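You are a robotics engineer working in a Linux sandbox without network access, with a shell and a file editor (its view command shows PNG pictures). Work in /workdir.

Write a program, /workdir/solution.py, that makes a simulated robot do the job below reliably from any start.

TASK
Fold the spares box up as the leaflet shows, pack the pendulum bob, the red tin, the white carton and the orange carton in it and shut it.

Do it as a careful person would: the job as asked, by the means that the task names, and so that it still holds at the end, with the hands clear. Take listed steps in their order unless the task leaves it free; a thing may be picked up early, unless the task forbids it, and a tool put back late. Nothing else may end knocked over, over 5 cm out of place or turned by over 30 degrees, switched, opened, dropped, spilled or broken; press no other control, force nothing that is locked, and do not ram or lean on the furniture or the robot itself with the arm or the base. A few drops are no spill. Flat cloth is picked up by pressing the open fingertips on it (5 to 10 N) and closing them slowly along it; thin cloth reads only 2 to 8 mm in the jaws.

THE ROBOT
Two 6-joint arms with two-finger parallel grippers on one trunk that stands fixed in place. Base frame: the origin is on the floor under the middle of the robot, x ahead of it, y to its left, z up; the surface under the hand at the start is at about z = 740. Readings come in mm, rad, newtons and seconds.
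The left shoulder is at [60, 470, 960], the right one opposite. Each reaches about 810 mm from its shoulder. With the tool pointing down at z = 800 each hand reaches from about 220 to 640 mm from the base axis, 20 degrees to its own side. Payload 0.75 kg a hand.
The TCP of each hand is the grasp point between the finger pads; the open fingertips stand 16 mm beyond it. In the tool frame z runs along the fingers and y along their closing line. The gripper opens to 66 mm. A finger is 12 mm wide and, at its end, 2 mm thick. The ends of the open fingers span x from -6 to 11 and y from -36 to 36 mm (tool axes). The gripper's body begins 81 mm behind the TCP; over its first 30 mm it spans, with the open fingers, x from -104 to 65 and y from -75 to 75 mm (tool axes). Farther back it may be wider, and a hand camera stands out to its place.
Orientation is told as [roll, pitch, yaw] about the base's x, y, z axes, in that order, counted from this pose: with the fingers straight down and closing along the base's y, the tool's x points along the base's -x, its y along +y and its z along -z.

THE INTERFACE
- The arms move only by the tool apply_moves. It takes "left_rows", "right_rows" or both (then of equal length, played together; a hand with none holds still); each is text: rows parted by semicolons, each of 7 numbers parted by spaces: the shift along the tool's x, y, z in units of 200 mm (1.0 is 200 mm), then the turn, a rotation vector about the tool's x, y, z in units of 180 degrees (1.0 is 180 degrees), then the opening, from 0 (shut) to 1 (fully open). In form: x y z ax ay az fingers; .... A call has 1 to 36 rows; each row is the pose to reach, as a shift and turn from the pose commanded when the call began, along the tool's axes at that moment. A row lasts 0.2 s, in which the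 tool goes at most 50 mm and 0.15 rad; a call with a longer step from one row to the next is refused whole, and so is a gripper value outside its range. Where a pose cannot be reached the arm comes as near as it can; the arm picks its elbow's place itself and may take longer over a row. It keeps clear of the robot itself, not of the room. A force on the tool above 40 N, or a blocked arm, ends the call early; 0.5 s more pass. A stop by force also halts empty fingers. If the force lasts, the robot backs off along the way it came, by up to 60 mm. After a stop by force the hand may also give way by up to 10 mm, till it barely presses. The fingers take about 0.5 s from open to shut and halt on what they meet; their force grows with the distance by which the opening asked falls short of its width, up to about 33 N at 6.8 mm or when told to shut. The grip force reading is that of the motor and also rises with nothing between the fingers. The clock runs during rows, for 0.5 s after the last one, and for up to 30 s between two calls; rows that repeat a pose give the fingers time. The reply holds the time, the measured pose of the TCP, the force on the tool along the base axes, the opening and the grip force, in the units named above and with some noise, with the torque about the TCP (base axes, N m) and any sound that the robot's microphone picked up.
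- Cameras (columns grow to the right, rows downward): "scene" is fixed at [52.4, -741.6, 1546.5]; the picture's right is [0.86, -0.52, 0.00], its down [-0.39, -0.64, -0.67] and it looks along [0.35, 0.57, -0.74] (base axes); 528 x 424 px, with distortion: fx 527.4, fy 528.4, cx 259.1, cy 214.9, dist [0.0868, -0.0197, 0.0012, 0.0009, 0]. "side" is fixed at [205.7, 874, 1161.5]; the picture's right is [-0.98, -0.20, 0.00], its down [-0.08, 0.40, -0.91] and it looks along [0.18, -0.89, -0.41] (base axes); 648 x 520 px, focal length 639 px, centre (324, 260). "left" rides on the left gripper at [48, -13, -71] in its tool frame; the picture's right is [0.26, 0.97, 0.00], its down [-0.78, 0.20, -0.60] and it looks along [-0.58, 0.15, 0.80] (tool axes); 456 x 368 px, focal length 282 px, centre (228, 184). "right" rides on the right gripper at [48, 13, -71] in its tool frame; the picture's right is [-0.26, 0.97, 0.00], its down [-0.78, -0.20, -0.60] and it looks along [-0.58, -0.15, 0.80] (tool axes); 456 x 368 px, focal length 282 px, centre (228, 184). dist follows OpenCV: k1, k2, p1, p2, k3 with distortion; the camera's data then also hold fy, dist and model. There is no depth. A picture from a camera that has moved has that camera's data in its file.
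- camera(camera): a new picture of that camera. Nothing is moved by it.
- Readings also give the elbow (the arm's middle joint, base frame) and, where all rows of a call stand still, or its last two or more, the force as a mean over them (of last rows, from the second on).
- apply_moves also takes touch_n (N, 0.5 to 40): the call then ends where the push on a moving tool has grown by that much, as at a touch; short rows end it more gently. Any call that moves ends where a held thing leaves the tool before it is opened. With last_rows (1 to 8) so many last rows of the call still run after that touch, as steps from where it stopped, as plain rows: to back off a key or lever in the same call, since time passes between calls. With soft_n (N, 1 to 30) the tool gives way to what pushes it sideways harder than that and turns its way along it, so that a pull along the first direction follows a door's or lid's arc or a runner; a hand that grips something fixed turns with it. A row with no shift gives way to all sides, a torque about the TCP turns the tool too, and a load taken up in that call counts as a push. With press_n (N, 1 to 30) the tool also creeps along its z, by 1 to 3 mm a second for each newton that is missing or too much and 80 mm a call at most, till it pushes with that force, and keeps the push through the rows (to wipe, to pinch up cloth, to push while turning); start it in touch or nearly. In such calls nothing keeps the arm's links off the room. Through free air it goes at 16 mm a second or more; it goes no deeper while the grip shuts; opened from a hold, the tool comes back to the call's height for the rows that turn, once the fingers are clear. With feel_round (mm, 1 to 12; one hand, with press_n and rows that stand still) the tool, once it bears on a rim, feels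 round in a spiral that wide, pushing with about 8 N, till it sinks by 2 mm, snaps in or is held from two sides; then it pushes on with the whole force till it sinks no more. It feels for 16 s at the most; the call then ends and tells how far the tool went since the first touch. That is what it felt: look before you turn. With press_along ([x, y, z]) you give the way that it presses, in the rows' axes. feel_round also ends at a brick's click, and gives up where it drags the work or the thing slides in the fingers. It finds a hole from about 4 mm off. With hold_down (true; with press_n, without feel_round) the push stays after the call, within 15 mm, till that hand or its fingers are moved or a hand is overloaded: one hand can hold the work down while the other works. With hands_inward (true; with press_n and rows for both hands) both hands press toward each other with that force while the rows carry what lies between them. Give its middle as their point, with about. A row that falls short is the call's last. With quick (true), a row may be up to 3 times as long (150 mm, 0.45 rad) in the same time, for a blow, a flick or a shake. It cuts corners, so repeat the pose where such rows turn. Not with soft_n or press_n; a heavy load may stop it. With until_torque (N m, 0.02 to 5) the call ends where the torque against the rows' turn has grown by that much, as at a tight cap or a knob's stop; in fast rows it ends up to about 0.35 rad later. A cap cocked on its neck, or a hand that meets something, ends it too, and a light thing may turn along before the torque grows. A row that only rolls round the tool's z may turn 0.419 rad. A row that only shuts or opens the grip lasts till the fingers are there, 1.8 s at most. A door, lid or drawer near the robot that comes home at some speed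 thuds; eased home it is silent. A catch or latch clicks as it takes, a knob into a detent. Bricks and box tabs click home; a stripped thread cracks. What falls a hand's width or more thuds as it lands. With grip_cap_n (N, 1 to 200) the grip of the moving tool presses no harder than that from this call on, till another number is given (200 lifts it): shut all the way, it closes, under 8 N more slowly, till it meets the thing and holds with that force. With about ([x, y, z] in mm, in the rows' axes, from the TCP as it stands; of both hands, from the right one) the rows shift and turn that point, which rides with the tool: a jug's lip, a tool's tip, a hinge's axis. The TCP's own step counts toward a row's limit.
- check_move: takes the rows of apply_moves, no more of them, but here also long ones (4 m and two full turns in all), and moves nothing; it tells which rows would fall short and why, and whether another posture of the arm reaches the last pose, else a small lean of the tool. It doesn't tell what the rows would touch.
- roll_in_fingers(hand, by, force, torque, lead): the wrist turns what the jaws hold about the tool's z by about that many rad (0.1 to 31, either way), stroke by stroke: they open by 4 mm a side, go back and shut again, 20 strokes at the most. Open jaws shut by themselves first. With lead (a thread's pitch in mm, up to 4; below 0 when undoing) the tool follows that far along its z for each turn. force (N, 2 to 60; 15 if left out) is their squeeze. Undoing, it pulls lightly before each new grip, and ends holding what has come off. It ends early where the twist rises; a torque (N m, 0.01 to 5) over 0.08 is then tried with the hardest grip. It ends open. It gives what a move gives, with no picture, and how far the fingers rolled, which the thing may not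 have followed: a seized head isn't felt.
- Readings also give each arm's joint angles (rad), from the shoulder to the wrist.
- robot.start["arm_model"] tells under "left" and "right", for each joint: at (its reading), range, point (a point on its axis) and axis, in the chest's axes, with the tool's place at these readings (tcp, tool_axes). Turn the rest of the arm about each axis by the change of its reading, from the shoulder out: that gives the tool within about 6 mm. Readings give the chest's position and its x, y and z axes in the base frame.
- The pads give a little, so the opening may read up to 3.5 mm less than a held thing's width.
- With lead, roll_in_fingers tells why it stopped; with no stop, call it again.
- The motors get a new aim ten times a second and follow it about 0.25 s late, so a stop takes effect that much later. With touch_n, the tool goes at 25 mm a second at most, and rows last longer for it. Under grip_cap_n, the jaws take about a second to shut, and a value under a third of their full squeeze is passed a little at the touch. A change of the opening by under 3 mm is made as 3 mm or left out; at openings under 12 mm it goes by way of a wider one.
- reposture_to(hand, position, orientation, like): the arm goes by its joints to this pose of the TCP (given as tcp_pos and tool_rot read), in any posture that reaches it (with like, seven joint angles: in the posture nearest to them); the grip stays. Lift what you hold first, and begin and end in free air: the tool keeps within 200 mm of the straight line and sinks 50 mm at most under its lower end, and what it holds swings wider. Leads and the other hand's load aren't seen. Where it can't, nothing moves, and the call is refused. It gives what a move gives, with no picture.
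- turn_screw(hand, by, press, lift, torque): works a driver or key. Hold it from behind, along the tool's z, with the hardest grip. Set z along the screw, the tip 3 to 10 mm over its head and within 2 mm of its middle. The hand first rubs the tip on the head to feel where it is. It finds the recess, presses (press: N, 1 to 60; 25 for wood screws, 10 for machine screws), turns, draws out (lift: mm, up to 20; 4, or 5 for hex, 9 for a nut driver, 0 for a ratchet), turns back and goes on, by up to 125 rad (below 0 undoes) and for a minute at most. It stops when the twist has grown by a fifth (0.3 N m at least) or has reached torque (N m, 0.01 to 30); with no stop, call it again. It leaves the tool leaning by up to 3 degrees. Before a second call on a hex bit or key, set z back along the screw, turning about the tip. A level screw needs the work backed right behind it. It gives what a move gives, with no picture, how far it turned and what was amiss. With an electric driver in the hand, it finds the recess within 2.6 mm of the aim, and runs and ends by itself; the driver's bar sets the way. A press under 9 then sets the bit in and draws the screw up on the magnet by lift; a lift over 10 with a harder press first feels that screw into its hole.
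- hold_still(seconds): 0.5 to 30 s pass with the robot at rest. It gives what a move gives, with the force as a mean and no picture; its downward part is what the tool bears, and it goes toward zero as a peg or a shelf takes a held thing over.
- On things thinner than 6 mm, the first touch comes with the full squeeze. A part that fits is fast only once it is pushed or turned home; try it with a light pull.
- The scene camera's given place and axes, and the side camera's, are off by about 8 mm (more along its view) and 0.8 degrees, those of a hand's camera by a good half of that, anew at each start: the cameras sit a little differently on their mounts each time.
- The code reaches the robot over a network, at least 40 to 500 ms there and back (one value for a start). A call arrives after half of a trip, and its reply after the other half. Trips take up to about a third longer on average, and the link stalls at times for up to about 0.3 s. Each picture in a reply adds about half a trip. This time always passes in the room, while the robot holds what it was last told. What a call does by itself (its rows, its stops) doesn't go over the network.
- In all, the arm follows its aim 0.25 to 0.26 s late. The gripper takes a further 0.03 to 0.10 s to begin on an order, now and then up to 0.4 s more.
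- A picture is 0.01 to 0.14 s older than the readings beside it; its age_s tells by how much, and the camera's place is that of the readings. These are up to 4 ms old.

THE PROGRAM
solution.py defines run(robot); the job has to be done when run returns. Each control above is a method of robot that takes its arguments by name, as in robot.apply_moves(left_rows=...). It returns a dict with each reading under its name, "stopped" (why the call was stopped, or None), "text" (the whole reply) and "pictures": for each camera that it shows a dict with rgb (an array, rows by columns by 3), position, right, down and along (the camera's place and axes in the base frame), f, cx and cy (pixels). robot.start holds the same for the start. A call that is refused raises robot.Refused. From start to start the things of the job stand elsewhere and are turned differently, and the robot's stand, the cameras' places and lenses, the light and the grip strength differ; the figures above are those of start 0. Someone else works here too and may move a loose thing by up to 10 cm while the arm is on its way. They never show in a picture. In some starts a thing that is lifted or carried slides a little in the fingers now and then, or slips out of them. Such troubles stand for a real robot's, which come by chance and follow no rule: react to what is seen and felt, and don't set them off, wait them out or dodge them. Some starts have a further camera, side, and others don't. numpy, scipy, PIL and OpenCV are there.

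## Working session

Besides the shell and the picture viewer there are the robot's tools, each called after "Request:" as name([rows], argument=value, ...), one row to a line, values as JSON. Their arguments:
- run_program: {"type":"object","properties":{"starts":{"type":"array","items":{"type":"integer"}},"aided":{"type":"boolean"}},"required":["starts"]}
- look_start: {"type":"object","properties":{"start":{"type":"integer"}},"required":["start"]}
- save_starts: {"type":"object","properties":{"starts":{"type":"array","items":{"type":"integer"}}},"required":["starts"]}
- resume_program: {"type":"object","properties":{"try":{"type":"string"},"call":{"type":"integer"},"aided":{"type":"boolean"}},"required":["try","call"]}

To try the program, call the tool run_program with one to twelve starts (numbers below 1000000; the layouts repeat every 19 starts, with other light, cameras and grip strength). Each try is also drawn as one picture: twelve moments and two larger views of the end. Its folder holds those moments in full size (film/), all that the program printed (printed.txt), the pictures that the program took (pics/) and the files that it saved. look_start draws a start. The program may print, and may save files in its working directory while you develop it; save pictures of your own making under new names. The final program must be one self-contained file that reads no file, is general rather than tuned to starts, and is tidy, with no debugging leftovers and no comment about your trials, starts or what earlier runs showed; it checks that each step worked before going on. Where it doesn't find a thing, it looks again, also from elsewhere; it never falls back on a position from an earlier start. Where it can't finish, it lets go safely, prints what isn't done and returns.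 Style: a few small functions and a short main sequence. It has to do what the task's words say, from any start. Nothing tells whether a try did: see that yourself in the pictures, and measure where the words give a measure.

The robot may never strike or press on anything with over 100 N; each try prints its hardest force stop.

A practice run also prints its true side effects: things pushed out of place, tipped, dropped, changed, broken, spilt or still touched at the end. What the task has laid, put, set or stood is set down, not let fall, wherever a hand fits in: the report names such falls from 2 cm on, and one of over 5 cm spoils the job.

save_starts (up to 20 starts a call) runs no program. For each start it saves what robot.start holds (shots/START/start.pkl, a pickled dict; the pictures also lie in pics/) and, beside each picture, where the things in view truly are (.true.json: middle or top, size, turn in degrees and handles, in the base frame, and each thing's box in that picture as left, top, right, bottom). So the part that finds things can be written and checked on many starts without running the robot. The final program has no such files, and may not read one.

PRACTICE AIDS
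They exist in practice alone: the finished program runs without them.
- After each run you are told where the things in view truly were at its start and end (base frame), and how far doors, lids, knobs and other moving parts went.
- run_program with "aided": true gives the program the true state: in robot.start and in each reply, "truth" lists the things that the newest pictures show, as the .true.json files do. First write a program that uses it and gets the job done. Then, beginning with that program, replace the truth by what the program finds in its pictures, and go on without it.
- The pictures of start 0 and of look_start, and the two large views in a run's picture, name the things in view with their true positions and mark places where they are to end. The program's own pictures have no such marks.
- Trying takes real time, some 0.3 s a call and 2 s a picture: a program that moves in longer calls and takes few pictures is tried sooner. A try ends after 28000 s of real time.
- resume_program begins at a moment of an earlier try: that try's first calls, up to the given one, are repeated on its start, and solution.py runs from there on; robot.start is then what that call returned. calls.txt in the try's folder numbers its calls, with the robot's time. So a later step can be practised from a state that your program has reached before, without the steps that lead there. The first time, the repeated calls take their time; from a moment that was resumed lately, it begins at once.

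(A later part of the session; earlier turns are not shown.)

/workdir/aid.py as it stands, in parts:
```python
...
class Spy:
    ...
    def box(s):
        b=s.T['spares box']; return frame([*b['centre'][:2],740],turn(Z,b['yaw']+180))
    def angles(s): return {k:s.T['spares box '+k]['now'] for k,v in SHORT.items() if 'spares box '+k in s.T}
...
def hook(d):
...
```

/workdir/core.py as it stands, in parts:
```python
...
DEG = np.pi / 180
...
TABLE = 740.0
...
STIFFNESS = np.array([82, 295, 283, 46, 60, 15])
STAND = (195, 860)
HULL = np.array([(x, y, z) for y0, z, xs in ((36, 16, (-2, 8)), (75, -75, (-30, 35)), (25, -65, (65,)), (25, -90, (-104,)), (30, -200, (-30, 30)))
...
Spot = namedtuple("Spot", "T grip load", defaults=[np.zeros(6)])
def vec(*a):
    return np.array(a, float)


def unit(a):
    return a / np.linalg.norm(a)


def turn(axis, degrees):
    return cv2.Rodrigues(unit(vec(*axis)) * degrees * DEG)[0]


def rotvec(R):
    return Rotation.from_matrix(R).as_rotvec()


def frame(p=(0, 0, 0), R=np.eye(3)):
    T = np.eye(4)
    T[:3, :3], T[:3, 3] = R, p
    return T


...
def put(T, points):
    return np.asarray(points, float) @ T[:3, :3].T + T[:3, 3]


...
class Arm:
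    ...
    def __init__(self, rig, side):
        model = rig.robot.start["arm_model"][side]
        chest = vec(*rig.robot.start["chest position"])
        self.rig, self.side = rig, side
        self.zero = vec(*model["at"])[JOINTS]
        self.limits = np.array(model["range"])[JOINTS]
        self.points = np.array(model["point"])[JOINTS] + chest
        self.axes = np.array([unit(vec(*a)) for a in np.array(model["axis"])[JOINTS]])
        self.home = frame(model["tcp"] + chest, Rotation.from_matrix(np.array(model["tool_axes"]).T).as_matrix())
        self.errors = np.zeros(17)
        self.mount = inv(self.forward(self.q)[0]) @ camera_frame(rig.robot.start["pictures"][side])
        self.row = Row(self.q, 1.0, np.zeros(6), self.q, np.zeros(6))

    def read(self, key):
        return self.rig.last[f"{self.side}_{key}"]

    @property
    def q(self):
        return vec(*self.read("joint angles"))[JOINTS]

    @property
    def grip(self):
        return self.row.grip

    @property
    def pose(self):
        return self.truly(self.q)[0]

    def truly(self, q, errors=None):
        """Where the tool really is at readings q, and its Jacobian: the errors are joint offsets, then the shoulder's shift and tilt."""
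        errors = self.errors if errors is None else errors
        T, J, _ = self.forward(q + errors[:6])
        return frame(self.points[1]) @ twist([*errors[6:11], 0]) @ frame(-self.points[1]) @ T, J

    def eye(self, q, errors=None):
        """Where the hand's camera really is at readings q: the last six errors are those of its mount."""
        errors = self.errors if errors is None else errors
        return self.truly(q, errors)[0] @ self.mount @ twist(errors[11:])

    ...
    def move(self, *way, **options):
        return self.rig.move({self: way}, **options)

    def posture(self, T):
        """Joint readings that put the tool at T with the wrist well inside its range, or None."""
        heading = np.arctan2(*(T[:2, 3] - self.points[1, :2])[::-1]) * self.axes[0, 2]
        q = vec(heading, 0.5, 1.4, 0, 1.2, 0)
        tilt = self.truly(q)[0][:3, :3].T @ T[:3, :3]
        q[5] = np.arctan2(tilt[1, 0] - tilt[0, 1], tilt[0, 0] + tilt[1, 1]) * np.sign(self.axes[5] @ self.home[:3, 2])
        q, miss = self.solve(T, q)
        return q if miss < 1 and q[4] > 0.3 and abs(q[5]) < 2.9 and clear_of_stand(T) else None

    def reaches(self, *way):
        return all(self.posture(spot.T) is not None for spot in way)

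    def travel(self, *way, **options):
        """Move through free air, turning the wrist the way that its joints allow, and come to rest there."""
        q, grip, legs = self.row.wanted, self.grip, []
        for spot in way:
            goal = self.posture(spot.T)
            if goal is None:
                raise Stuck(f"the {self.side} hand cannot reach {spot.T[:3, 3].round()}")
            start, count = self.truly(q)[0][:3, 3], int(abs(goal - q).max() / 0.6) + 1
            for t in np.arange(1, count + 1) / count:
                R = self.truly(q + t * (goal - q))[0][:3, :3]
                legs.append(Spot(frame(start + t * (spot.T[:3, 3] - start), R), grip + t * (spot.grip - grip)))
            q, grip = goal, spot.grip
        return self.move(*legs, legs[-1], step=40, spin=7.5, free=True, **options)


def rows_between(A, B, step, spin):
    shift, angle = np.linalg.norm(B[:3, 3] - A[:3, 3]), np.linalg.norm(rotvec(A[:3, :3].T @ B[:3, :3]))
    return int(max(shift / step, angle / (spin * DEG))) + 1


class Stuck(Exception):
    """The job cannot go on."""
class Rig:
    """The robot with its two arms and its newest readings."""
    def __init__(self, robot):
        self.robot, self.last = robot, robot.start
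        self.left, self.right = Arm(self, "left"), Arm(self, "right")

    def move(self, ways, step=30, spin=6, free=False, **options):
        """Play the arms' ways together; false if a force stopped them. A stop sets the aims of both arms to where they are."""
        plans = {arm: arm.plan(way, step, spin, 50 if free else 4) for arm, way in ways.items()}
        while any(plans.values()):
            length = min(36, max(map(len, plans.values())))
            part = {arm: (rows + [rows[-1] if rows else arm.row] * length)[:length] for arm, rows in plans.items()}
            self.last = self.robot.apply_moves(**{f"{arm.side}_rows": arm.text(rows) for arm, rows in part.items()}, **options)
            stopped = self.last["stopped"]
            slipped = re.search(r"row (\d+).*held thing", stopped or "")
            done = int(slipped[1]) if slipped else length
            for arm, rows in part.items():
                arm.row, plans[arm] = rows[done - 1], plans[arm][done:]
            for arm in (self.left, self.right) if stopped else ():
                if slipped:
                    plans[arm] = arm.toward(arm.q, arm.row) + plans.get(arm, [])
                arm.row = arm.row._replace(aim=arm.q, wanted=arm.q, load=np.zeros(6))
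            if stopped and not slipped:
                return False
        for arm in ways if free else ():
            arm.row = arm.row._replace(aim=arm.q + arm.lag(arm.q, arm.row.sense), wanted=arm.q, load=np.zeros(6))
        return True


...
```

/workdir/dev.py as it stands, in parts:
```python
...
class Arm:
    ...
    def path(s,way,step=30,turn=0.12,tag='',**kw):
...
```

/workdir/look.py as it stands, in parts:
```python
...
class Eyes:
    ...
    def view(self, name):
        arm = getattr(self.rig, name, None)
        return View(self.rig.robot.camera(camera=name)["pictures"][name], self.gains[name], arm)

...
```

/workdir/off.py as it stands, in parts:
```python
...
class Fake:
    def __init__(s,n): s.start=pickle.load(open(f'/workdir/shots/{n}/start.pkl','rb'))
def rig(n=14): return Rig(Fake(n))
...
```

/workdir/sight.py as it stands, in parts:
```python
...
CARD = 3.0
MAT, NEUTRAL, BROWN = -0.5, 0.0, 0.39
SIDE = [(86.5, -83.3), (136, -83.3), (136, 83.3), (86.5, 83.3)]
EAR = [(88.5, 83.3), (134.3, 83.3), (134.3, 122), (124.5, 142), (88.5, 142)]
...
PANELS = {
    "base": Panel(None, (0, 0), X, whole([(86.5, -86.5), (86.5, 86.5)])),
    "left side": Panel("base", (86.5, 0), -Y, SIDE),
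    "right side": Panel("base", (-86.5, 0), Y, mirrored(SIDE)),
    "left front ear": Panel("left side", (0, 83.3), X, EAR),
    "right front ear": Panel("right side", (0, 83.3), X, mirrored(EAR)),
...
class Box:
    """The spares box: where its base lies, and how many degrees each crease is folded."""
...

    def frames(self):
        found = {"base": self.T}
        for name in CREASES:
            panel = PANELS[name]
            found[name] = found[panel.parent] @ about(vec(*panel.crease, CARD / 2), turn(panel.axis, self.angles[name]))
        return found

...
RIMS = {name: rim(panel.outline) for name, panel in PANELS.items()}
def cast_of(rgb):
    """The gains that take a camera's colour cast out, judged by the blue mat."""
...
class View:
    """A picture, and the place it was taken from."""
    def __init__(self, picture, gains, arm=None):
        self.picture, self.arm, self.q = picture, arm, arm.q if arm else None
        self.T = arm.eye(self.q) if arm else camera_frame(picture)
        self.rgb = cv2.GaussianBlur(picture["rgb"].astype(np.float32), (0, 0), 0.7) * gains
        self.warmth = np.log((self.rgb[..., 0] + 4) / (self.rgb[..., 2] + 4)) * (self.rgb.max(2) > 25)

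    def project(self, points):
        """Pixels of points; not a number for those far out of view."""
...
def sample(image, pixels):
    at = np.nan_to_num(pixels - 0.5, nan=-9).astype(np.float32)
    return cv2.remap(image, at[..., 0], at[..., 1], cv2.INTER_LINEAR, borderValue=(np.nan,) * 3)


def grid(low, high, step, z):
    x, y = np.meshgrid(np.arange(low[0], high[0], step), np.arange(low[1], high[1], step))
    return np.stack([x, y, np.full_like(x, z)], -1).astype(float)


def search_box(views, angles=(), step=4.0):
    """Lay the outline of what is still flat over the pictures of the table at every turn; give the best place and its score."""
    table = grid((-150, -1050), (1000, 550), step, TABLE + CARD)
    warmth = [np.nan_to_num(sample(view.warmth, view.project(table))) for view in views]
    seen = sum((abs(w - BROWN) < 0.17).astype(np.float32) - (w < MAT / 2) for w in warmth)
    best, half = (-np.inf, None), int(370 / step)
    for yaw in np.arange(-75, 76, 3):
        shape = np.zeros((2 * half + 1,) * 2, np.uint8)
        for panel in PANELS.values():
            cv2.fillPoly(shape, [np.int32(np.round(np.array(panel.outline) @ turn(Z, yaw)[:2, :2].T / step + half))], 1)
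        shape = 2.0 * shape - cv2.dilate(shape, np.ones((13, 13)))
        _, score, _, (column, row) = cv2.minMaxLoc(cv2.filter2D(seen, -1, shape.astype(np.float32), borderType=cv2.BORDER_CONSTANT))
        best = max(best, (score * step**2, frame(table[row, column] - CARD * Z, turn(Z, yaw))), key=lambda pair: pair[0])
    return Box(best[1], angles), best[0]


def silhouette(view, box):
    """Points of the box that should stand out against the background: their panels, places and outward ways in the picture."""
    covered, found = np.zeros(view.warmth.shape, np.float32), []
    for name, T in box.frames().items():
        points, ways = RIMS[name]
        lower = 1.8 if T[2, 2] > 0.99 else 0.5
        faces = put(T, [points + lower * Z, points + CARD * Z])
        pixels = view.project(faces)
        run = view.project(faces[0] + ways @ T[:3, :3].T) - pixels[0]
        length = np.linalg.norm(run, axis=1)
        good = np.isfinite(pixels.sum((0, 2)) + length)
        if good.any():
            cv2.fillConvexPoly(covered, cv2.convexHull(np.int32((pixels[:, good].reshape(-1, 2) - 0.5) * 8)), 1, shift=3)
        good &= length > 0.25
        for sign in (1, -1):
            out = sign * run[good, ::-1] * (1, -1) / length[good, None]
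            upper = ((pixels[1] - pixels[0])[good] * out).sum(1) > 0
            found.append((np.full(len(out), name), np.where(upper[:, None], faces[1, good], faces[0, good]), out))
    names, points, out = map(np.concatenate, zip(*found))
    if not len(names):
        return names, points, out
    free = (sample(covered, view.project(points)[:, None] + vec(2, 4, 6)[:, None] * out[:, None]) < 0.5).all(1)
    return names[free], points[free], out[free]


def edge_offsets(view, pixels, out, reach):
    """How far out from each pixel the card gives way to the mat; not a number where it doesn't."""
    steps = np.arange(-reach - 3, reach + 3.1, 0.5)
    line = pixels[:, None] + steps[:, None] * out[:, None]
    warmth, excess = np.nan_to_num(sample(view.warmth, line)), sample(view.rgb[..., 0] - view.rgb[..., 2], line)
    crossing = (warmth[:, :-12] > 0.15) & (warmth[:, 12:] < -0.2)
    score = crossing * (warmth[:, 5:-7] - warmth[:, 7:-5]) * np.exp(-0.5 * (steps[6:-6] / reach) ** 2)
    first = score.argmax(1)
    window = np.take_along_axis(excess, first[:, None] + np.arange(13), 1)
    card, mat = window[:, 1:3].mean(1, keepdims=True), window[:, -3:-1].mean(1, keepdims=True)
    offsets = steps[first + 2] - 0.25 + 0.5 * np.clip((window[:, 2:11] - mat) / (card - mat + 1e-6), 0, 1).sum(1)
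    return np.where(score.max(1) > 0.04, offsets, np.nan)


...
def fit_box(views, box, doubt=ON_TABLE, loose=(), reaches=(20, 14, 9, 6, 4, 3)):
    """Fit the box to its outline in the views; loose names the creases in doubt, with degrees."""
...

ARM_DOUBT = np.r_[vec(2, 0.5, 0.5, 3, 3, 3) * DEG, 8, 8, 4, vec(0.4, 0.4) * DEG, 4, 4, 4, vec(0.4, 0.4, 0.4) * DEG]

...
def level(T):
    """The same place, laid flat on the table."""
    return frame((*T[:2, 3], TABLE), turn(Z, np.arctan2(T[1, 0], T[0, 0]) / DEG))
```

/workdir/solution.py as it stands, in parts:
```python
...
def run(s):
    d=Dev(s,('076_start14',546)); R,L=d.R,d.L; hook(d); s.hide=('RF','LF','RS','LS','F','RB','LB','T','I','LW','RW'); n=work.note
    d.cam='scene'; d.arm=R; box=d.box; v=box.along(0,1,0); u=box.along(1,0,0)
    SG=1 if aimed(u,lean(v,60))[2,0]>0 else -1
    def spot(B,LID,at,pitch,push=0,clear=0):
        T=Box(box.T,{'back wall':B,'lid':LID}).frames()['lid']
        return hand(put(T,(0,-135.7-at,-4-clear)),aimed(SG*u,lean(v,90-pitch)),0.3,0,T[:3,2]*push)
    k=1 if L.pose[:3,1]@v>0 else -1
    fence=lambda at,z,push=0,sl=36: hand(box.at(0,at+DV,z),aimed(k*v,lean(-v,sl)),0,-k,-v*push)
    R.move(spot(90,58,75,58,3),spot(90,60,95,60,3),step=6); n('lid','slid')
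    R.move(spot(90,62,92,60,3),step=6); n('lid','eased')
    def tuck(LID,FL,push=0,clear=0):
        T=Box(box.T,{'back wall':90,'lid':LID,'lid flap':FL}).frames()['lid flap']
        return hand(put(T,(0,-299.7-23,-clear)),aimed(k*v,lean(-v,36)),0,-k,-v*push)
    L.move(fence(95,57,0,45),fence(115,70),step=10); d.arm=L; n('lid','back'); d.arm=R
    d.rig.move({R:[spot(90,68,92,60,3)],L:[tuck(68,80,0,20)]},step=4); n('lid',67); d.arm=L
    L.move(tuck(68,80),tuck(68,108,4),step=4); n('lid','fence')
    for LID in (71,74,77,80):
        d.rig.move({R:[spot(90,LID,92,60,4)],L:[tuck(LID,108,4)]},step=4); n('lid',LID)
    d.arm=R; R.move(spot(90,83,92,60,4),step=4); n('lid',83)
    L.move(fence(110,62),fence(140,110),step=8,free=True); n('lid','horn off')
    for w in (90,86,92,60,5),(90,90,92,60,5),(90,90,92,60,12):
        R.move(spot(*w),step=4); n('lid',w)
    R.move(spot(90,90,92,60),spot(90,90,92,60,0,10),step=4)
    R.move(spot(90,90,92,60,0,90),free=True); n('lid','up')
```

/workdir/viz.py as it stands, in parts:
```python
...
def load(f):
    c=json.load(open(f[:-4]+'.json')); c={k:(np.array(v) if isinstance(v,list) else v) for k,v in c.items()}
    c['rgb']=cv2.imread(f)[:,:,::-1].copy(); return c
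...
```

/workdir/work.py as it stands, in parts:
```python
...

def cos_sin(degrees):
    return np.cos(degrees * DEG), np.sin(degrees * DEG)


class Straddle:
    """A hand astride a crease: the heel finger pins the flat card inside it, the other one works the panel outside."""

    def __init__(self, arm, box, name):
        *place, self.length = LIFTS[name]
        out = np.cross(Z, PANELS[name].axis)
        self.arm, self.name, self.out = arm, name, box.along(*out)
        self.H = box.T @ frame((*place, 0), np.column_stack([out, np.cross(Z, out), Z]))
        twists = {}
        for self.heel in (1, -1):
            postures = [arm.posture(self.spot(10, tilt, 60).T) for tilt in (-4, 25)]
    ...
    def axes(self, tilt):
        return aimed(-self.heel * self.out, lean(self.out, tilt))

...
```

View /workdir/v/a.png

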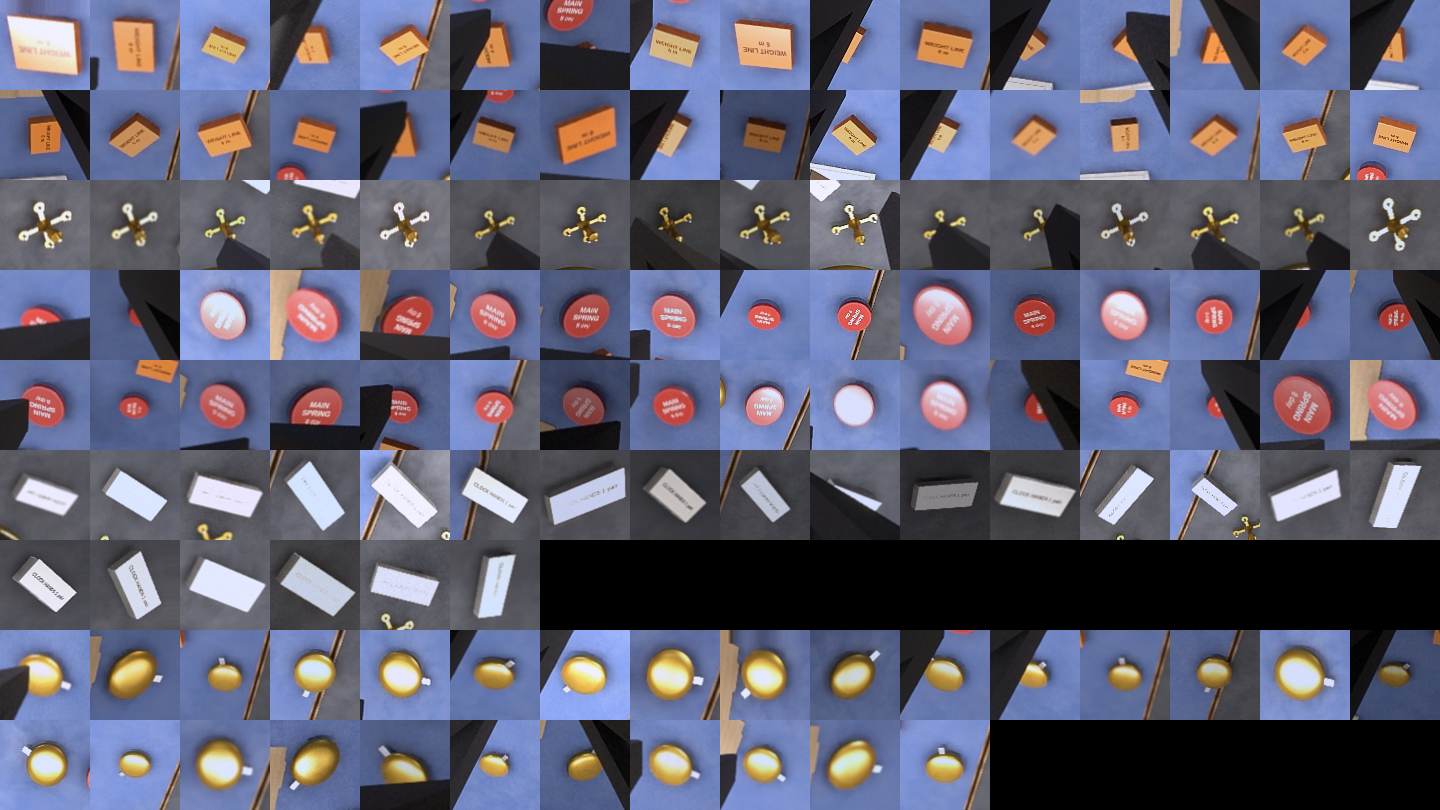

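```bash
cd /workdir/runs; for r in 025 054 065 066 069 072 075; do echo "--- $r"; sed -n '/^def run/,$p' ${r}_start14/solution.py | tail -n +2 | cut -c1-260; done; grep -l "back ear" 0[2-5]*_start14/solution.py | tr '\n' ' '; echo; grep -n "Dev(s" 0[3-6]*_start14/solution.py | sed 's/_start14//g;s/solution.py//' | cut -c1-36 | tr -s ' ' | tr '\n' ' '
```

```text
--- 025
    rig=Rig(s); eyes=Eyes(rig); L,R=rig.left,rig.right
    box,sc=search_box([eyes.view('scene'),eyes.view('right')])
    rest(L)
    seen=survey(eyes,R,box)+survey(eyes,L,box)
    box,res=calibrate([seen])
    print(res); print(untwist(inv(s.box())@box.T)*vec(1,1,1,57,57,57))
    for a in (R,L): print(a.errors/np.r_[[DEG]*6,1,1,1,DEG,DEG,1,1,1,DEG,DEG,DEG])
    pickle.dump(dict(seen=[(v.picture,v.arm.side,v.q,v.T,f.box.T,f.spread) for v,f in seen],errors={a.side:a.errors for a in (L,R)},box=box.T,true=s.box()),open('cal.pkl','wb'))
--- 054
    d=Dev(s,('040_start14',179)); R,L=d.R,d.L; hook(d)
    L.move(Spot(frame(Z*60)@L.pose,L.grip),free=True)
    pin=Pin(L,d.box,(0,60),(0,1),40); d.track(target=(0,-70,0))
    for name in ('right side','left side'):
        sweep(Straddle(R,d.box,name),pin,d.box.angles[name],139 if name[0]=="r" else 146,1); d.track(target=(0,-70,0))
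    for name in ('left back ear','right back ear'):
        fold_ear(R,pin,d.box,name); d.track(target=(0,-70,0))
    pin.leave(); rest(L); s.hide=('RB','LB')
    shove(d,(378,-170)); d.save()
    for k in range(4):
        pinch_up(Straddle(R,d.box,'inner wall'),last=4); d.track()
        if d.box.angles['inner wall']>9: break
    shove(d,(378,-100))
    pin=Pin(R,d.box,(0,-35),(0,-1),30); d.track(L,target=(0,90,0))
    for name in ('left front ear','right front ear'):
        fold_ear(L,pin,d.box,name); d.track(L,target=(0,90,0))
    for name in ('left side','right side'):
        true_side(L,pin,d.box,name); d.track(L,target=(0,90,0))
    d.save()
    roll_front(L,pin,d.box)
    d.track(L,target=(0,60,0))
    d.save(); s.camera(camera='side'); s.camera(camera='scene')
--- 065
    d=Dev(s,('064_start14',376)); R,L=d.R,d.L; hook(d); s.hide=('RB','LB'); n=work.note
    pin=Pin(R,d.box,(0,-35),(0,-1),30); d.track(L,target=(0,90,0))
    roll_front(L,pin,d.box); d.save()
    spot=Front(L,d.box).spot
    for f in (15,):
        L.move(spot((88,20),1,0,0,15,(0,-f)),step=3); n('down',f)
    L.move(spot((84,20),0,10,0,15),spot((80,20),0,40,0,15),step=3); n('open',f)
    L.move(spot((80,20),0,66,0,15),step=3); n('open',f)
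    d.save(); s.camera(camera='side'); s.camera(camera='scene')
--- 066
    d=Dev(s,('065_start14',416)); R,L=d.R,d.L; hook(d); s.hide=('RF','LF','F','T','I'); n=work.note
    L.move(Spot(frame(Z*90)@L.pose,L.grip),free=True); rest(L)
    R.move(Spot(frame(Z*90)@R.pose,R.grip),free=True); d.track(target=(0,-70,0))
    pin=Pin(L,d.box,(0,20),(0,1),30); d.arm=R
    fold_ear(R,pin,d.box,'right back ear'); pin.leave(); rest(L); d.track(target=(0,-170,0)); d.save()
    name='left lid wing'
    pinch_up(Straddle(R,d.box,name)); d.track(target=(0,-220,0)); d.save()
    bend_on(Straddle(R,d.box,name),d.box.angles[name],135); d.track(target=(0,-220,0)); d.save()
    bend_on(Straddle(R,d.box,name),d.box.angles[name],170); d.track(target=(0,-220,0)); d.save()
--- 069
    d=Dev(s,('066_start14',441)); R,L=d.R,d.L; hook(d); s.hide=('RF','LF','RS','LS'); n=work.note
    d.cam='scene'; d.arm=R
    h=Hold(R,d.box,aside=10); n('hold','grip')
    def sp(t):
        a=h.spot(tilt=t,pivot=(0,-86.5,0)); return a
    for t in (15,30,45,60,75,90):
        R.move(sp(t),spin=4); n('tilt',t)
    R.move(*[sp(t) for t in (75,60,45,30,15,0)],spin=5); n('tilt',0)
    h.leave(); rest(R); n('x',0); d.save()
--- 072
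    d=Dev(s,('069_start14',461)); R,L=d.R,d.L; hook(d); s.hide=('RF','LF','RS','LS','F','T','I','RB','LB'); n=work.note
    d.cam='scene'; d.arm=R
    d.box=Box(d.G@s.box(),s.angles())
    h=Hold(L,d.box,aside=20); L.move(h.spot(push=(0,0,-8))); n('hold','grip')
    work.note=lambda a,b: n(a,b) if b!='bent' or s.n%12==0 else None
    d.box=Box(d.G@s.box(),s.angles())
    twist_wing(R,d.box,'left lid wing',165,up=15,hold=30,r=32,slant=15)
    d.box=Box(d.G@s.box(),s.angles())
    twist_wing(R,d.box,'right lid wing',165,hold=30,r=32,slant=20); d.save()
    work.note=n
    d.box=Box(d.G@s.box(),s.angles())
    tilt_flap(R,d.box); d.save()
    d.box=Box(d.G@s.box(),s.angles())
    clamp_flap(R,d.box); d.save()
--- 075
    d=Dev(s,('072_start14',493)); R,L=d.R,d.L; hook(d); s.hide=('RF','LF','RS','LS','F','T','I','RB','LB'); n=work.note
    d.cam='scene'; d.arm=R
    d.box=Box(d.G@s.box(),s.angles())
    tilt_flap(R,d.box,goal=142,down=3,hold=30,slant=25); rest(R); d.save()
    L.move(Spot(frame((0,45,0))@L.pose,0),step=10)
    L.move(*[Spot(L.pose,0.55)]*3,Spot(frame(Z*100)@L.pose,0.55),step=15,free=True); rest(L); n('lid','x')
    d.box=box=Box(d.G@s.box(),s.angles()); v=box.along(0,1,0); u=box.along(1,0,0); d.arm=L
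    for name,w,place in (('pendulum bob',55,(-33,-40)),('red tin',52,(33,-40)),('white carton',30,(-38,28))):
        t=s.T[name]; c=put(d.G,(*t['centre'][:2],745))
        a=t['yaw']+90 if 'carton' in name else t['yaw'] if 'bob' in name else 0
        close=turn(Z,a)@X; side=np.cross(Z,close); side=side if side@(c-L.points[1])>0 else -side
        Rg=min((aimed(k*close,lean(side,20)) for k in (1,-1)),key=lambda A:twist_of(L,hand(c,A,1)))
        c=c+side*2
        L.travel(hand(c+Z*90,Rg,1)); L.move(hand(c,Rg,1),hand(c,Rg,1),*[hand(c,Rg,0)]*4,step=14); n(name,'grip')
        L.move(hand(c+Z*70,Rg,0),hand(c+Z*70,Rg,0)); print(s.hold_still(seconds=1)['left_wrist_force'])
        yaw=np.arctan2(np.cross(side,-v)[2],side@-v)/DEG; Rp=turn(Z,yaw)@Rg; p=box.at(*place,8)
        L.travel(hand(p+Z*70,Rp,0)); L.move(hand(p,Rp,0),hand(p,Rp,0),*[hand(p,Rp,(w+8)/66)]*3,step=10); n(name,'set')
        L.move(hand(p+Z*80,Rp,(w+8)/66),free=True); print(s.T[name]['centre'],put(inv(s.box()),s.T[name]['centre']))
    rest(L); n('lid','packed'); d.save()
040_start14/solution.py 041_start14/solution.py 053_start14/solution.py 054_start14/solution.py 
030/:5: d=Dev(s,('026',41)); R=d. 031/:5: d=Dev(s,('026',41)); R=d. 032/:5: d=Dev(s,('031',116)); R=d 033/:5: d=Dev(s,('032',168)); R,L 034/:5: d=Dev(s,('033',204)); R,L 035/:6: d=Dev(s,('026',41)); R,L= 036/:6: d=Dev(s,('026',41)); R,L= 037/:6: d=Dev(s,('026',41)); R,L= 039/:6: d=Dev(s,('026',41)); R,L= 040/:6: d=Dev(s,('039',106)); R,L 041/:6: d=Dev(s,('040',179)); R,L 042/:6: d=Dev(s,('041',224)); R,L 043/:6: d=Dev(s,('041',224)); R,L 044/:6: d=Dev(s,('043',266)); R,L 045/:7: d=Dev(s,('044',273)); R,L 046/:6: d=Dev(s,('044',273)); R,L 047/:6: d=Dev(s,('044',273)); R,L 048/:6: d=Dev(s,('044',273)); R,L 049/:6: d=Dev(s,('044',273)); R,L 050/:6: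 d=Dev(s,('044',273)); R,L 051/:6: d=Dev(s,('044',273)); R,L 052/:6: d=Dev(s,('040',179)); R,L 053/:6: d=Dev(s,('040',179)); R,L 054/:6: d=Dev(s,('040',179)); R,L 055/:6: d=Dev(s,('054',326)); R,L 056/:6: d=Dev(s,('055',346)); R,L 057/:7: d=Dev(s,('055',346)); R,L 058/:7: d=Dev(s,('055',346)); R,L 059/:7: d=Dev(s,('055',346)); R,L 060/:7: d=Dev(s,('055',346)); R,L 061/:7: d=Dev(s,('057',369)); R,L 062/:7: d=Dev(s,('057',369)); R,L 063/:7: d=Dev(s,('057',369)); R,L 064/:7: d=Dev(s,('055',346)); R,L 065/:7: d=Dev(s,('064',376)); R,L 066/:7: d=Dev(s,('065',416)); R,L 067/:7: d=Dev(s,('066',441)); R,L 068/:7: d=Dev(s,('066',441)); R,L 069/:7: d=Dev(s,('066',441)); R,L 
```

```bash
cd /workdir/runs; for r in 026 055 064; do echo "--- $r"; sed -n '/^def run/,$p' ${r}_start14/solution.py | tail -n +2 | cut -c1-240; done; grep -il "twist\|turn(Z" 0[12]*_start*/solution.py | tr '\n' ' '; echo; cut -c1-220 064_start14/log.txt;  cut -c1-220 065_start14/log.txt
```

```text
--- 026
    d=Dev(s); R=d.R; rest(d.L)
    drag(d,R,(0,0),-X,frame((385,-160,740),turn(Z,-9)))
    drag(d,R,(0,0),-X,frame((385,-160,740),turn(Z,5)),w=66)
    drag(d,R,(111,-112),Y,frame((385,-160,740),turn(Z,10)),w=45)
    drag(d,R,(111,-112),Y,frame((385,-160,740),turn(Z,-10)),w=45,press=7)
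    drag(d,R,(111,-112),Y,frame((385,-135,740),turn(Z,0)),w=45,press=7)
    d.save()
--- 055
    d=Dev(s,('054_start14',326)); R,L=d.R,d.L; hook(d); s.hide=('RB','LB')
    R.move(Spot(frame(Z*60)@R.pose,R.grip),free=True)
    pin=Pin(R,d.box,(0,-35),(0,-1),30); d.track(L,target=(0,90,0))
    raise_front(L,pin,d.box)
    d.track(L,target=(0,90,0)); d.save()
    roll_front(L,pin,d.box)
    d.track(L,target=(0,60,0))
    d.save(); s.camera(camera='side'); s.camera(camera='scene')
--- 064
    d=Dev(s,('055_start14',346)); R,L=d.R,d.L; hook(d); s.hide=('RB','LB'); n=work.note
    R.move(Spot(frame(Z*80)@R.pose,R.grip),free=True); rest(L)
    d.track(R,target=(0,90,0)); d.arm=R
    crease_top(R,d.box)
    d.track(R,target=(0,90,0)); d.save()
019_start14/solution.py 020_start14/solution.py 021_start14/solution.py 024_start10/solution.py 024_start14/solution.py 025_start10/solution.py 025_start14/solution.py 026_start14/solution.py 
352 track [-1.8 -1.7 -0.   0.  -0.  -0.3] 202 {'F': 1.1, 'T': -0.8, 'I': -0.8, 'RS': -0.5, 'LS': -1.1, 'RF': -0.0, 'LF': 0.6, 'LB': -0.0} box 391 -109 2 | F=41.5 T=1.3 I=14.6 RS=82.4 LS=80.1 RF=81.4 LF=77.9
355 top down [  0.4 174.3  33.4] [  1.  112.   28.1] [ 4 -5 -1] [2 4 5] g 61.0 0.0 box 391 -109 2 | F=41.5 T=1.3 I=14.6 RS=82.4 LS=80.1 RF=81.4 LF=77.9 
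357 top narrow [ -1.9 135.1  33.7] [ -1.8 122.3  32.5] [ 5 -4 -2] [13 19  1] g 11.3 1.3 box 391 -107 2 | F=39.8 T=13.9 I=34.1 RS=82.4 LS=80.1 RF=81.0 LF=77.5 
359 top low [ -1.8 137.6  25.8] [ -1.7 126.3  22.9] [ 4 -3 -1] [10 16  1] g 10.0 11.2 box 391 -107 2 | F=27.3 T=47.5 I=24.9 RS=82.4 LS=80.1 RF=81.0 LF=77.5 
361 top clamp [ -1.6 134.6  24.9] [ -1.5 130.4  23.8] [ 3 -4 -1] [ 7 11  0] g 2.7 32.8 box 391 -109 2 | F=24.2 T=68.0 I=18.3 RS=82.4 LS=80.1 RF=80.9 LF=77.4 
363 top 25 [ -3.2 132.5  22. ] [ -3.2 128.6  20.2] [ 4 -3 -1] [11 14  0] g 2.7 32.9 box 391 -112 3 | F=19.7 T=83.5 I=16.7 RS=82.4 LS=80.1 RF=80.9 LF=77.4 
365 top 35 [ -2.4 130.3  20.3] [ -2.4 127.   18. ] [ 3 -3  0] [ 9 11  0] g 2.4 33.1 box 392 -113 3 | F=18.0 T=96.0 I=15.7 RS=82.4 LS=80.1 RF=80.9 LF=77.4 
367 top 45 [ -2.5 130.3  22.4] [ -2.5 127.5  19.6] [ 3 -3 -1] [4 4 4] g 2.4 32.9 box 391 -113 3 | F=19.8 T=103.2 I=15.3 RS=82.4 LS=80.1 RF=80.9 LF=79.1 
369 top held [ -2.5 130.3  22.4] [ -2.5 127.5  19.6] [ 3 -3 -1] [4 4 4] g 2.4 32.9 box 391 -114 3 | F=19.9 T=104.2 I=14.4 RS=82.4 LS=80.1 RF=80.8 LF=79.7 
371 top open [ -0.6 149.9  33.7] [ -0.4 120.6  28.6] [ 1 -1  0] [-12 -17   2] g 28.1 0.0 box 391 -112 2 | F=31.0 T=61.5 I=11.4 RS=82.4 LS=80.2 RF=80.8 LF=77.8 
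376 track [-0.3 -0.4  0.2  0.  -0.   0.5] 256 {'F': -1.2, 'T': 0.3, 'I': 1.5, 'RS': -1.4, 'LS': -0.5, 'RF': 0.0, 'LF': 1.2, 'LB': -1.6} box 391 -107 1 | F=31.9 T=56.8 I=11.3 RS=82.4 LS=80.2 RF=80.8 LF=77.8
== saved 376 
382 track [ 1.2 -1.5 -0.7 -0.  -0.   0.3] 420 {'F': -2.4, 'T': 1.5, 'I': 1.8, 'RS': -2.0, 'LS': 0.6, 'RF': -0.0, 'LF': -1.1, 'LB': 0.8} box 391 -107 1 | F=31.9 T=56.8 I~11.3 RS=82.4 LS=80.2 RF=80.8 LF=77.8
386 front (90, 68) [  6.3 128.2  43.8] [-2.1 85.5 73.3] [-7 10  4] [-3 -3 11] g 51.0 0.1 box 392 -107 1 | F=55.1 T=67.6 I=15.6 RS=81.7 LS=78.9 RF=81.9 LF=80.0 
388 front (62, 63) [  7.5 101.6  39.3] [-0.7 58.5 68.9] [-8 11  5] [-3 -4 12] g 51.3 0.5 box 392 -107 1 | F=70.8 T=72.1 I=17.3 RS=80.8 LS=78.8 RF=87.7 LF=92.2 
390 front (46, 60) [ 9.5 88.6 35.3] [ 1.6 45.2 65.1] [-10  14   6] [-2 -2 12] g 51.6 2.0 box 392 -107 1 | F=88.2 T=63.3 I=16.6 RS=81.6 LS=80.3 RF=103.8 LF=107.8 
392 roll 90 0 [ 7.2 88.4 36.4] [ 3.3 45.2 52.7] [-5 11  8] [-4 -1 12] g 44.8 0.8 box 392 -107 1 | F=91.2 T=69.7 I=24.9 RS=87.0 LS=87.3 RF=106.4 LF=108.9 
394 roll 92 3 [ 7.1 88.3 35.7] [ 3.4 44.8 50.7] [-8 15 12] [-2  0 12] g 44.6 0.0 box 392 -107 1 | F=91.2 T=69.5 I=27.2 RS=87.5 LS=87.8 RF=106.4 LF=109.0 
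396 roll 95 6 [ 7.3 87.4 34.9] [ 4.2 43.3 48.2] [-8 13 12] [-3 -1 12] g 44.6 0.1 box 392 -107 1 | F=91.2 T=70.2 I=31.8 RS=88.8 LS=88.8 RF=105.9 LF=105.9 
398 roll 99 9 [ 3.5 90.1 22.1] [ 1.1 47.8 32. ] [-7 13  5] [-3 -2 13] g 41.9 0.6 box 392 -107 1 | F=88.1 T=96.7 I=28.9 RS=90.0 LS=90.0 RF=89.9 LF=89.5 
401 roll 128 8 [ 3.2 88.6 22.3] [ 3.5 56.5 22.3] [-3  5  6] [ 1  0 14] g 30.5 2.1 box 392 -107 1 | F=88.6 T=97.6 I=48.1 RS=90.1 LS=90.0 RF=89.5 LF=89.5 
404 roll squeeze [ 2.9 88.8 18.7] [ 3.3 63.7 18.6] [  8 -14  -5] [ 1 -1 16] g 23.5 2.9 box 392 -107 1 | F=88.7 T=97.3 I=59.8 RS=90.1 LS=90.0 RF=89.5 LF=89.5 
406 roll squeeze [ 3.5 88.7 19.7] [ 3.9 68.6 19.9] [  9 -16   0] [-2  0 16] g 18.6 14.8 box 392 -107 1 | F=88.6 T=87.1 I=76.4 RS=89.7 LS=89.7 RF=89.5 LF=89.5 
408 roll squeeze [ 2.1 89.2 20.5] [ 2.5 74.1 20.7] [ 15 -25   0] [ 0 -1 15] g 13.5 21.4 box 391 -106 2 | F=89.1 T=73.5 I=98.0 RS=89.2 LS=89.3 RF=89.6 LF=89.6 
410 roll squeeze [ 1.2 90.  21. ] [ 1.3 80.  21.1] [ 13 -25  -1] [-1  0 14] g 8.4 22.4 box 390 -105 2 | F=89.8 T=73.6 I=106.7 RS=88.5 LS=88.5 RF=89.6 LF=89.6 
== saved 410 
412 down 15 [ 1.  90.5 20.1] [ 1.1 80.5 20.1] [-1  5  8] [ 0  1 15] g 8.4 22.7 box 390 -105 2 | F=89.8 T=73.8 I=106.4 RS=88.5 LS=88.5 RF=89.6 LF=89.6 
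414 open 15 [ -0.6 101.1  19.7] [-0.6 60.9 19.3] [-10  18   3] [-1  0 16] g 38.6 0.0 box 390 -105 2 | F=89.5 T=80.6 I=98.5 RS=88.7 LS=88.7 RF=89.6 LF=89.6  click, click
416 open 15 [ -0.4 113.9  20.4] [-0.5 47.8 19.7] [-6 12  3] [-1  0 15] g 64.5 0.1 box 390 -105 2 | F=89.5 T=80.6 I=98.4 RS=88.7 LS=88.7 RF=89.6 LF=89.6 
== saved 416 
```

```bash
cd /workdir; mkdir -p src old/v1; cp core.py sight.py look.py work.py aid.py old/v1/; cp core.py sight.py src/; cd src
python3 - <<'E'
s=open('core.py').read()
s=s.replace('STAND = (195, 860)','STAND = (180, 842)')
s=s.replace('''def rotvec(R):''','''def cos_sin(degrees):
    return np.cos(degrees * DEG), np.sin(degrees * DEG)


def heading(way):
    return np.arctan2(way[1], way[0]) / DEG


def lean(toward, degrees):
    """The way that fingers point when they lean by so much from straight down, their tips toward a direction."""
    return unit(toward * (1, 1, 0)) * np.sin(degrees * DEG) - Z * np.cos(degrees * DEG)


def rotvec(R):''')
s=s.replace('''        heading = np.arctan2(*(T[:2, 3] - self.points[1, :2])[::-1]) * self.axes[0, 2]
        q = vec(heading, 0.5,''','''        q = vec(heading(self.out_to(T[:3, 3])) * DEG * self.axes[0, 2], 0.5,''')
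s=s.replace('''    def truly(self''','''    @property
    def width(self):
        return self.read("grip_width")

    def out_to(self, point):
        """The level way from the shoulder to a point."""
        return (point - self.points[1]) * (1, 1, 0)

    def truly(self''')
a=s.index('    def travel('); b=s.index('def rows_between')
s=s[:a]+'''    def strain(self, *way):
        """How far the wrist has to twist for a way; infinite if it is out of reach."""
        postures = [self.posture(spot.T) for spot in way]
        return max(np.inf if q is None else abs(q[5]) for q in postures)

    def travel(self, *way, over=None):
        """Move through free air, above the box or above a given height, turning the wrist the way that its joints allow."""
        over = self.rig.headroom if over is None else over
        here, above = raised(Spot(self.truly(self.row.wanted)[0], self.grip), over), raised(way[0], over)
        q, grip, start, legs = self.row.wanted, self.grip, here.T[:3, 3], [here]
        for spot in (above, *way) if self.reaches(above) else way:
            goal = self.posture(spot.T)
            if goal is None:
                raise Stuck(f"the {self.side} hand cannot reach {spot.T[:3, 3].round()}")
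            count = int(abs(goal - q).max() / 0.6) + 1
            for t in np.arange(1, count + 1) / count:
                R = self.truly(q + t * (goal - q))[0][:3, :3]
                legs.append(Spot(frame(start + t * (spot.T[:3, 3] - start), R), grip + t * (spot.grip - grip)))
            q, grip, start = goal, spot.grip, spot.T[:3, 3]
        return self.move(*legs, legs[-1], step=40, spin=7.5, free=True)


def raised(spot, height):
    return spot._replace(T=frame(Z * max(height - spot.T[2, 3], 0)) @ spot.T)


'''+s[b:]
s=s.replace('''        self.robot, self.last = robot, robot.start
''','''        self.robot, self.last, self.headroom, self.sounds = robot, robot.start, TABLE + 100, ""
''')
s=s.replace('''            stopped = self.last["stopped"]
''','''            self.sounds += " ".join(str(self.last[key]) for key in self.last if "sound" in key or "heard" in key)
            stopped = self.last["stopped"]
''')
s+='''

def note(*args):
    note.hook(*args)


note.hook = lambda *args: None
'''
open('core.py','w').write(s)

s=open('sight.py').read()
s=s.replace('''    def frames(self):''','''    def bent(self, angles):
        return Box(self.T, {**self.angles, **angles})

    def outlines(self):
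        return [put(T, [(*corner, CARD / 2) for corner in PANELS[name].outline]) for name, T in self.frames().items()]

    def frames(self):''')
s=s.replace('''        self.warmth = np.log((self.rgb[..., 0] + 4) / (self.rgb[..., 2] + 4)) * (self.rgb.max(2) > 25)
''','''        self.chroma = -np.diff(np.log(self.rgb + 4)) * (self.rgb.max(2, keepdims=True) > 25)
        for side in (1, -1) if arm else ():
            finger = put(arm.truly(self.q)[0], (FINGER + Y * arm.width / 2) * (1, side, 1))
            self.chroma[self.covered([finger]) > 0] = np.nan
        self.warmth = self.chroma.sum(2)
        self.card = np.float32(abs(self.warmth - BROWN) < 0.22) - (self.warmth < MAT / 2)

    def covered(self, shapes):
        """The pixels that convex shapes cover, each given by its corners."""
        mask = np.zeros(self.rgb.shape[:2], np.float32)
        for pixels in map(self.project, shapes):
            pixels = pixels[np.isfinite(pixels[:, 0])]
            if len(pixels):
                cv2.fillConvexPoly(mask, cv2.convexHull(np.int32((pixels - 0.5) * 8)), 1, shift=3)
        return mask

    def rectified(self, image, points):
        return sample(image, self.project(points))
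''')
s=s.replace('''MAT, NEUTRAL, BROWN = -0.5, 0.0, 0.39
''','''MAT, BROWN = -0.5, 0.39
FINGER = np.array([(x, y, z) for z, xs, thick in ((20, (-7, 12), 6), (-45, (-26, 28), 26)) for x in xs for y in (-3, thick)], float)
''')
a=s.index('def search_box'); b=s.index('def silhouette')
s=s[:a]+'''def search_box(views, angles=(), step=4.0):
    """Lay the box's outline over the pictures at every turn, layer by layer, and give the place where it covers most card."""
    table, half = grid((-150, -1050), (1000, 550), step, TABLE + CARD), int(370 / step)
    layers = {}
    for outline in Box(np.eye(4), angles).outlines():
        layers.setdefault(int(outline[:, 2].mean() // 30), []).append(outline)
    seen = {k: sum(np.nan_to_num(view.rectified(view.card, table + Z * (np.vstack(layer)[:, 2].mean() - CARD / 2))) for view in views)
            for k, layer in layers.items()}
    found = []
    for yaw in np.arange(-75, 76, 3):
        shapes = {k: np.zeros((2 * half + 1,) * 2, np.float32) for k in layers}
        for k, layer in layers.items():
            for outline in layer:
                cv2.fillPoly(shapes[k], [np.int32(np.round((outline @ turn(Z, yaw).T)[:, :2] / step + half))], 1)
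        shapes[0] -= (cv2.dilate(shapes[0], np.ones((13, 13))) - shapes[0]) * (len(layers) == 1)
        scores = sum(cv2.filter2D(seen[k], -1, shapes[k], borderType=cv2.BORDER_CONSTANT) for k in layers)
        _, score, _, (column, row) = cv2.minMaxLoc(scores)
        found.append((score, frame(table[row, column] - CARD * Z, turn(Z, yaw))))
    return Box(max(found, key=lambda pair: pair[0])[1], angles)


def overlap(views, box):
    """How many pixels of card and how many of mat the box covers in the views."""
    outlines = box.outlines()
    shown = np.concatenate([view.card[view.covered(outlines) > 0] for view in views])
    return np.sum(shown > 0), np.sum(shown < 0)


'''+s[b:]
a=s.index('def silhouette'); b=s.index('def edge_offsets')
s=s[:a]+'''def silhouette(view, box):
    """Points of the box that should stand out against the background: their panels, places and outward ways in the picture."""
    slabs, found = [], []
    for name, T in box.frames().items():
        points, ways = RIMS[name]
        lower = 1.8 if T[2, 2] > 0.99 else 0.5
        faces = put(T, [points + lower * Z, points + CARD * Z])
        slabs.append(faces.reshape(-1, 3))
        pixels = view.project(faces)
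        run = view.project(faces[0] + ways @ T[:3, :3].T) - pixels[0]
        length = np.linalg.norm(run, axis=1)
        good = np.isfinite(pixels.sum((0, 2))) & (length > 0.25)
        for sign in (1, -1):
            out = sign * run[good, ::-1] * (1, -1) / length[good, None]
            upper = ((pixels[1] - pixels[0])[good] * out).sum(1) > 0
            found.append((np.full(len(out), name), np.where(upper[:, None], faces[1, good], faces[0, good]), out))
    names, points, out = map(np.concatenate, zip(*found))
    if not len(names):
        return names, points, out
    free = (sample(view.covered(slabs), view.project(points)[:, None] + vec(2, 4, 6)[:, None] * out[:, None]) < 0.5).all(1)
    return names[free], points[free], out[free]


'''+s[b:]
s=s.replace('''ARM_DOUBT =''','''def refit(views, box, doubts):
    """Fit the box anew; each crease in doubt is first tried through its range of angles, the expected one winning a tie."""
    def merit(name, angle):
        card, mat = overlap(views, fitted.bent({name: angle}))
        return card - mat - 3 * abs(angle - box.angles[name])
    loose = {name: 8 if name in doubts else 3 for name, angle in box.angles.items() if abs(angle) > 2 or name in doubts}
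    fitted = Box(fit_box(views, box, loose=loose).box.T, box.angles)
    for name, (low, high) in [*doubts.items()] * 2:
        fitted = fitted.bent({name: max(np.arange(low, high + 1, 4), key=lambda angle: merit(name, angle))})
    return fit_box(views, fitted, loose=loose, reaches=(12, 8, 5, 3))


ARM_DOUBT =''')
s=s.replace("turn(Z, np.arctan2(T[1, 0], T[0, 0]) / DEG))","turn(Z, heading(T[:3, 0])))")
open('sight.py','w').write(s)
E
cat > things.py <<'E'
from sight import *

Kind = namedtuple("Kind", "length width heights hues")
KINDS = {
    "pendulum bob": Kind(55, 55, (9,), (62, 95)),
    "red tin": Kind(52, 52, (3, 19), (-35, 28)),
    "orange carton": Kind(60, 45, (3, 20), (28, 78)),
    "white carton": Kind(75, 30, (19,), None),
}
Thing = namedtuple("Thing", "name place yaw")
CARD_CHROMA = vec(0.17, 0.22)


def oddness(view, box):
    """How surely each pixel shows something that is neither mat nor box."""
    least, hidden = view.rgb.min(2), np.isnan(view.warmth)
    usual = cv2.medianBlur(np.uint8(np.where(hidden, np.median(least[~hidden]), least).clip(0, 255)), 151)
    off_mat = np.maximum((view.warmth - 0.05) / 0.3, (np.log((least + 4) / (usual + 4.0)) - 0.25) / 0.3)
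    off_card = np.minimum((np.linalg.norm(view.chroma - CARD_CHROMA, axis=2) - 0.12) / 0.12, (view.warmth - MAT / 2) / 0.1)
    on_box = cv2.dilate(view.covered(box.outlines()), np.ones((5, 5))) > 0
    return np.float32(np.where(on_box, off_card, off_mat).clip(0, 1))


def seen_mean(maps):
    """The mean of maps where they show anything."""
    count = np.isfinite(maps).sum(0)
    return np.float32(np.nansum(maps, 0) / np.where(count, count, np.nan))


def template(kind, yaw, step):
    """Weights that add up to one over a thing's shape and to minus one round it."""
    offsets = np.arange(-round(48 / step), round(48 / step) + 1) * step
    along, across, _ = np.moveaxis(np.stack(np.meshgrid(offsets, offsets, 0), -1)[:, :, 0] @ turn(Z, yaw), -1, 0)
    outside = np.hypot(along, across) - kind.width / 2
    if kind.length > kind.width:
        outside = np.maximum(abs(along) - kind.length / 2, abs(across) - kind.width / 2)
    inner, ring = (np.clip(0.5 - (outside - rim) / step, 0, 1) for rim in (0, 7))
    return np.float32(inner / inner.sum() - (ring - inner) / (ring - inner).sum())


class Scene:
    """What some views show of the loose things on the table."""

    def __init__(self, views, box):
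        self.views, self.odd = views, [oddness(view, box) for view in views]

    def solid(self, points, heights):
        """How surely something fills the room over points of the table, at all of these heights."""
        return seen_mean([np.min([view.rectified(odd, points + Z * height) for height in heights], 0) for view, odd in zip(self.views, self.odd)])

    def match(self, kind, points, yaws):
        """The score, place and turn at which a kind's shape and colour fit best."""
        step, found = points[0, 1, 0] - points[0, 0, 0], []
        solid = np.nan_to_num(self.solid(points, kind.heights), nan=0.3)
        chroma = seen_mean([view.rectified(view.chroma, points + Z * kind.heights[-1]) for view in self.views])
        red, yellow = np.moveaxis(cv2.GaussianBlur(np.nan_to_num(chroma), (0, 0), 8 / step), -1, 0)
        strength, hue = np.hypot(red, yellow), np.arctan2(yellow, red) / DEG
        coloured = strength < 0.2 if kind.hues is None else (strength > 0.15) & (kind.hues[0] < hue) & (hue < kind.hues[1])
        for yaw in yaws if kind.length > kind.width else (0,):
            _, score, _, (column, row) = cv2.minMaxLoc(cv2.filter2D(solid, -1, template(kind, yaw, step)) * coloured)
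            found.append((score, points[row, column], yaw))
        return max(found, key=lambda hit: hit[0])

    def find(self, name, low, high, enough=0.55):
        """The thing of that name between two corners on the table, or None."""
        kind = KINDS[name]
        _, place, yaw = self.match(kind, grid(low, high, 3, TABLE), range(0, 180, 10))
        score, place, yaw = self.match(kind, grid(place - 56, place + 56, 1, TABLE), range(yaw - 8, yaw + 9))
        if name == "pendulum bob":
            tab = self.solid(place + np.array([[(r * np.cos(a), r * np.sin(a), 0) for a in np.arange(0, 360, 5) * DEG] for r in (32, 35)]), (9,))
            yaw = 5 * np.argmax(sum(np.roll(np.nansum(tab, 0), shift) for shift in (-2, -1, 0, 1, 2)))
        note("find", name, place, yaw, score)
        return Thing(name, place, yaw) if score > enough else None
E
cd ..; cat > t_things.py <<'E'
import sys; sys.path.insert(0,'/workdir/src')
import json,glob,pickle,time
from things import *
np.set_printoptions(precision=2,suppress=True,linewidth=200)
class Fake:
    def __init__(s,n): s.start=pickle.load(open(f'/workdir/shots/{n}/start.pkl','rb'))
rig=Rig(Fake(3)); ims=[]
for arm in (rig.left,rig.right):
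    p=rig.robot.start['pictures'][arm.side]; v=View(p,cast_of(p['rgb']),arm)
    t=time.time(); box=search_box([v]); print(time.time()-t,box.T[:3,3])
    im=p['rgb'].copy(); im[np.isnan(v.warmth),0]=120
    o=oddness(v,box)
    ims+=[im[...,::-1],np.uint8(np.nan_to_num(o,nan=.3)*255)[...,None].repeat(3,2)]
cv2.imwrite('v/a.png',np.vstack([np.hstack(ims[:2]),np.hstack(ims[2:])]))
E
python3 t_things.py
```

```text
0.4695265293121338 [566.  14. 740.]
0.4383249282836914 [ 402. -166.  740.]
```

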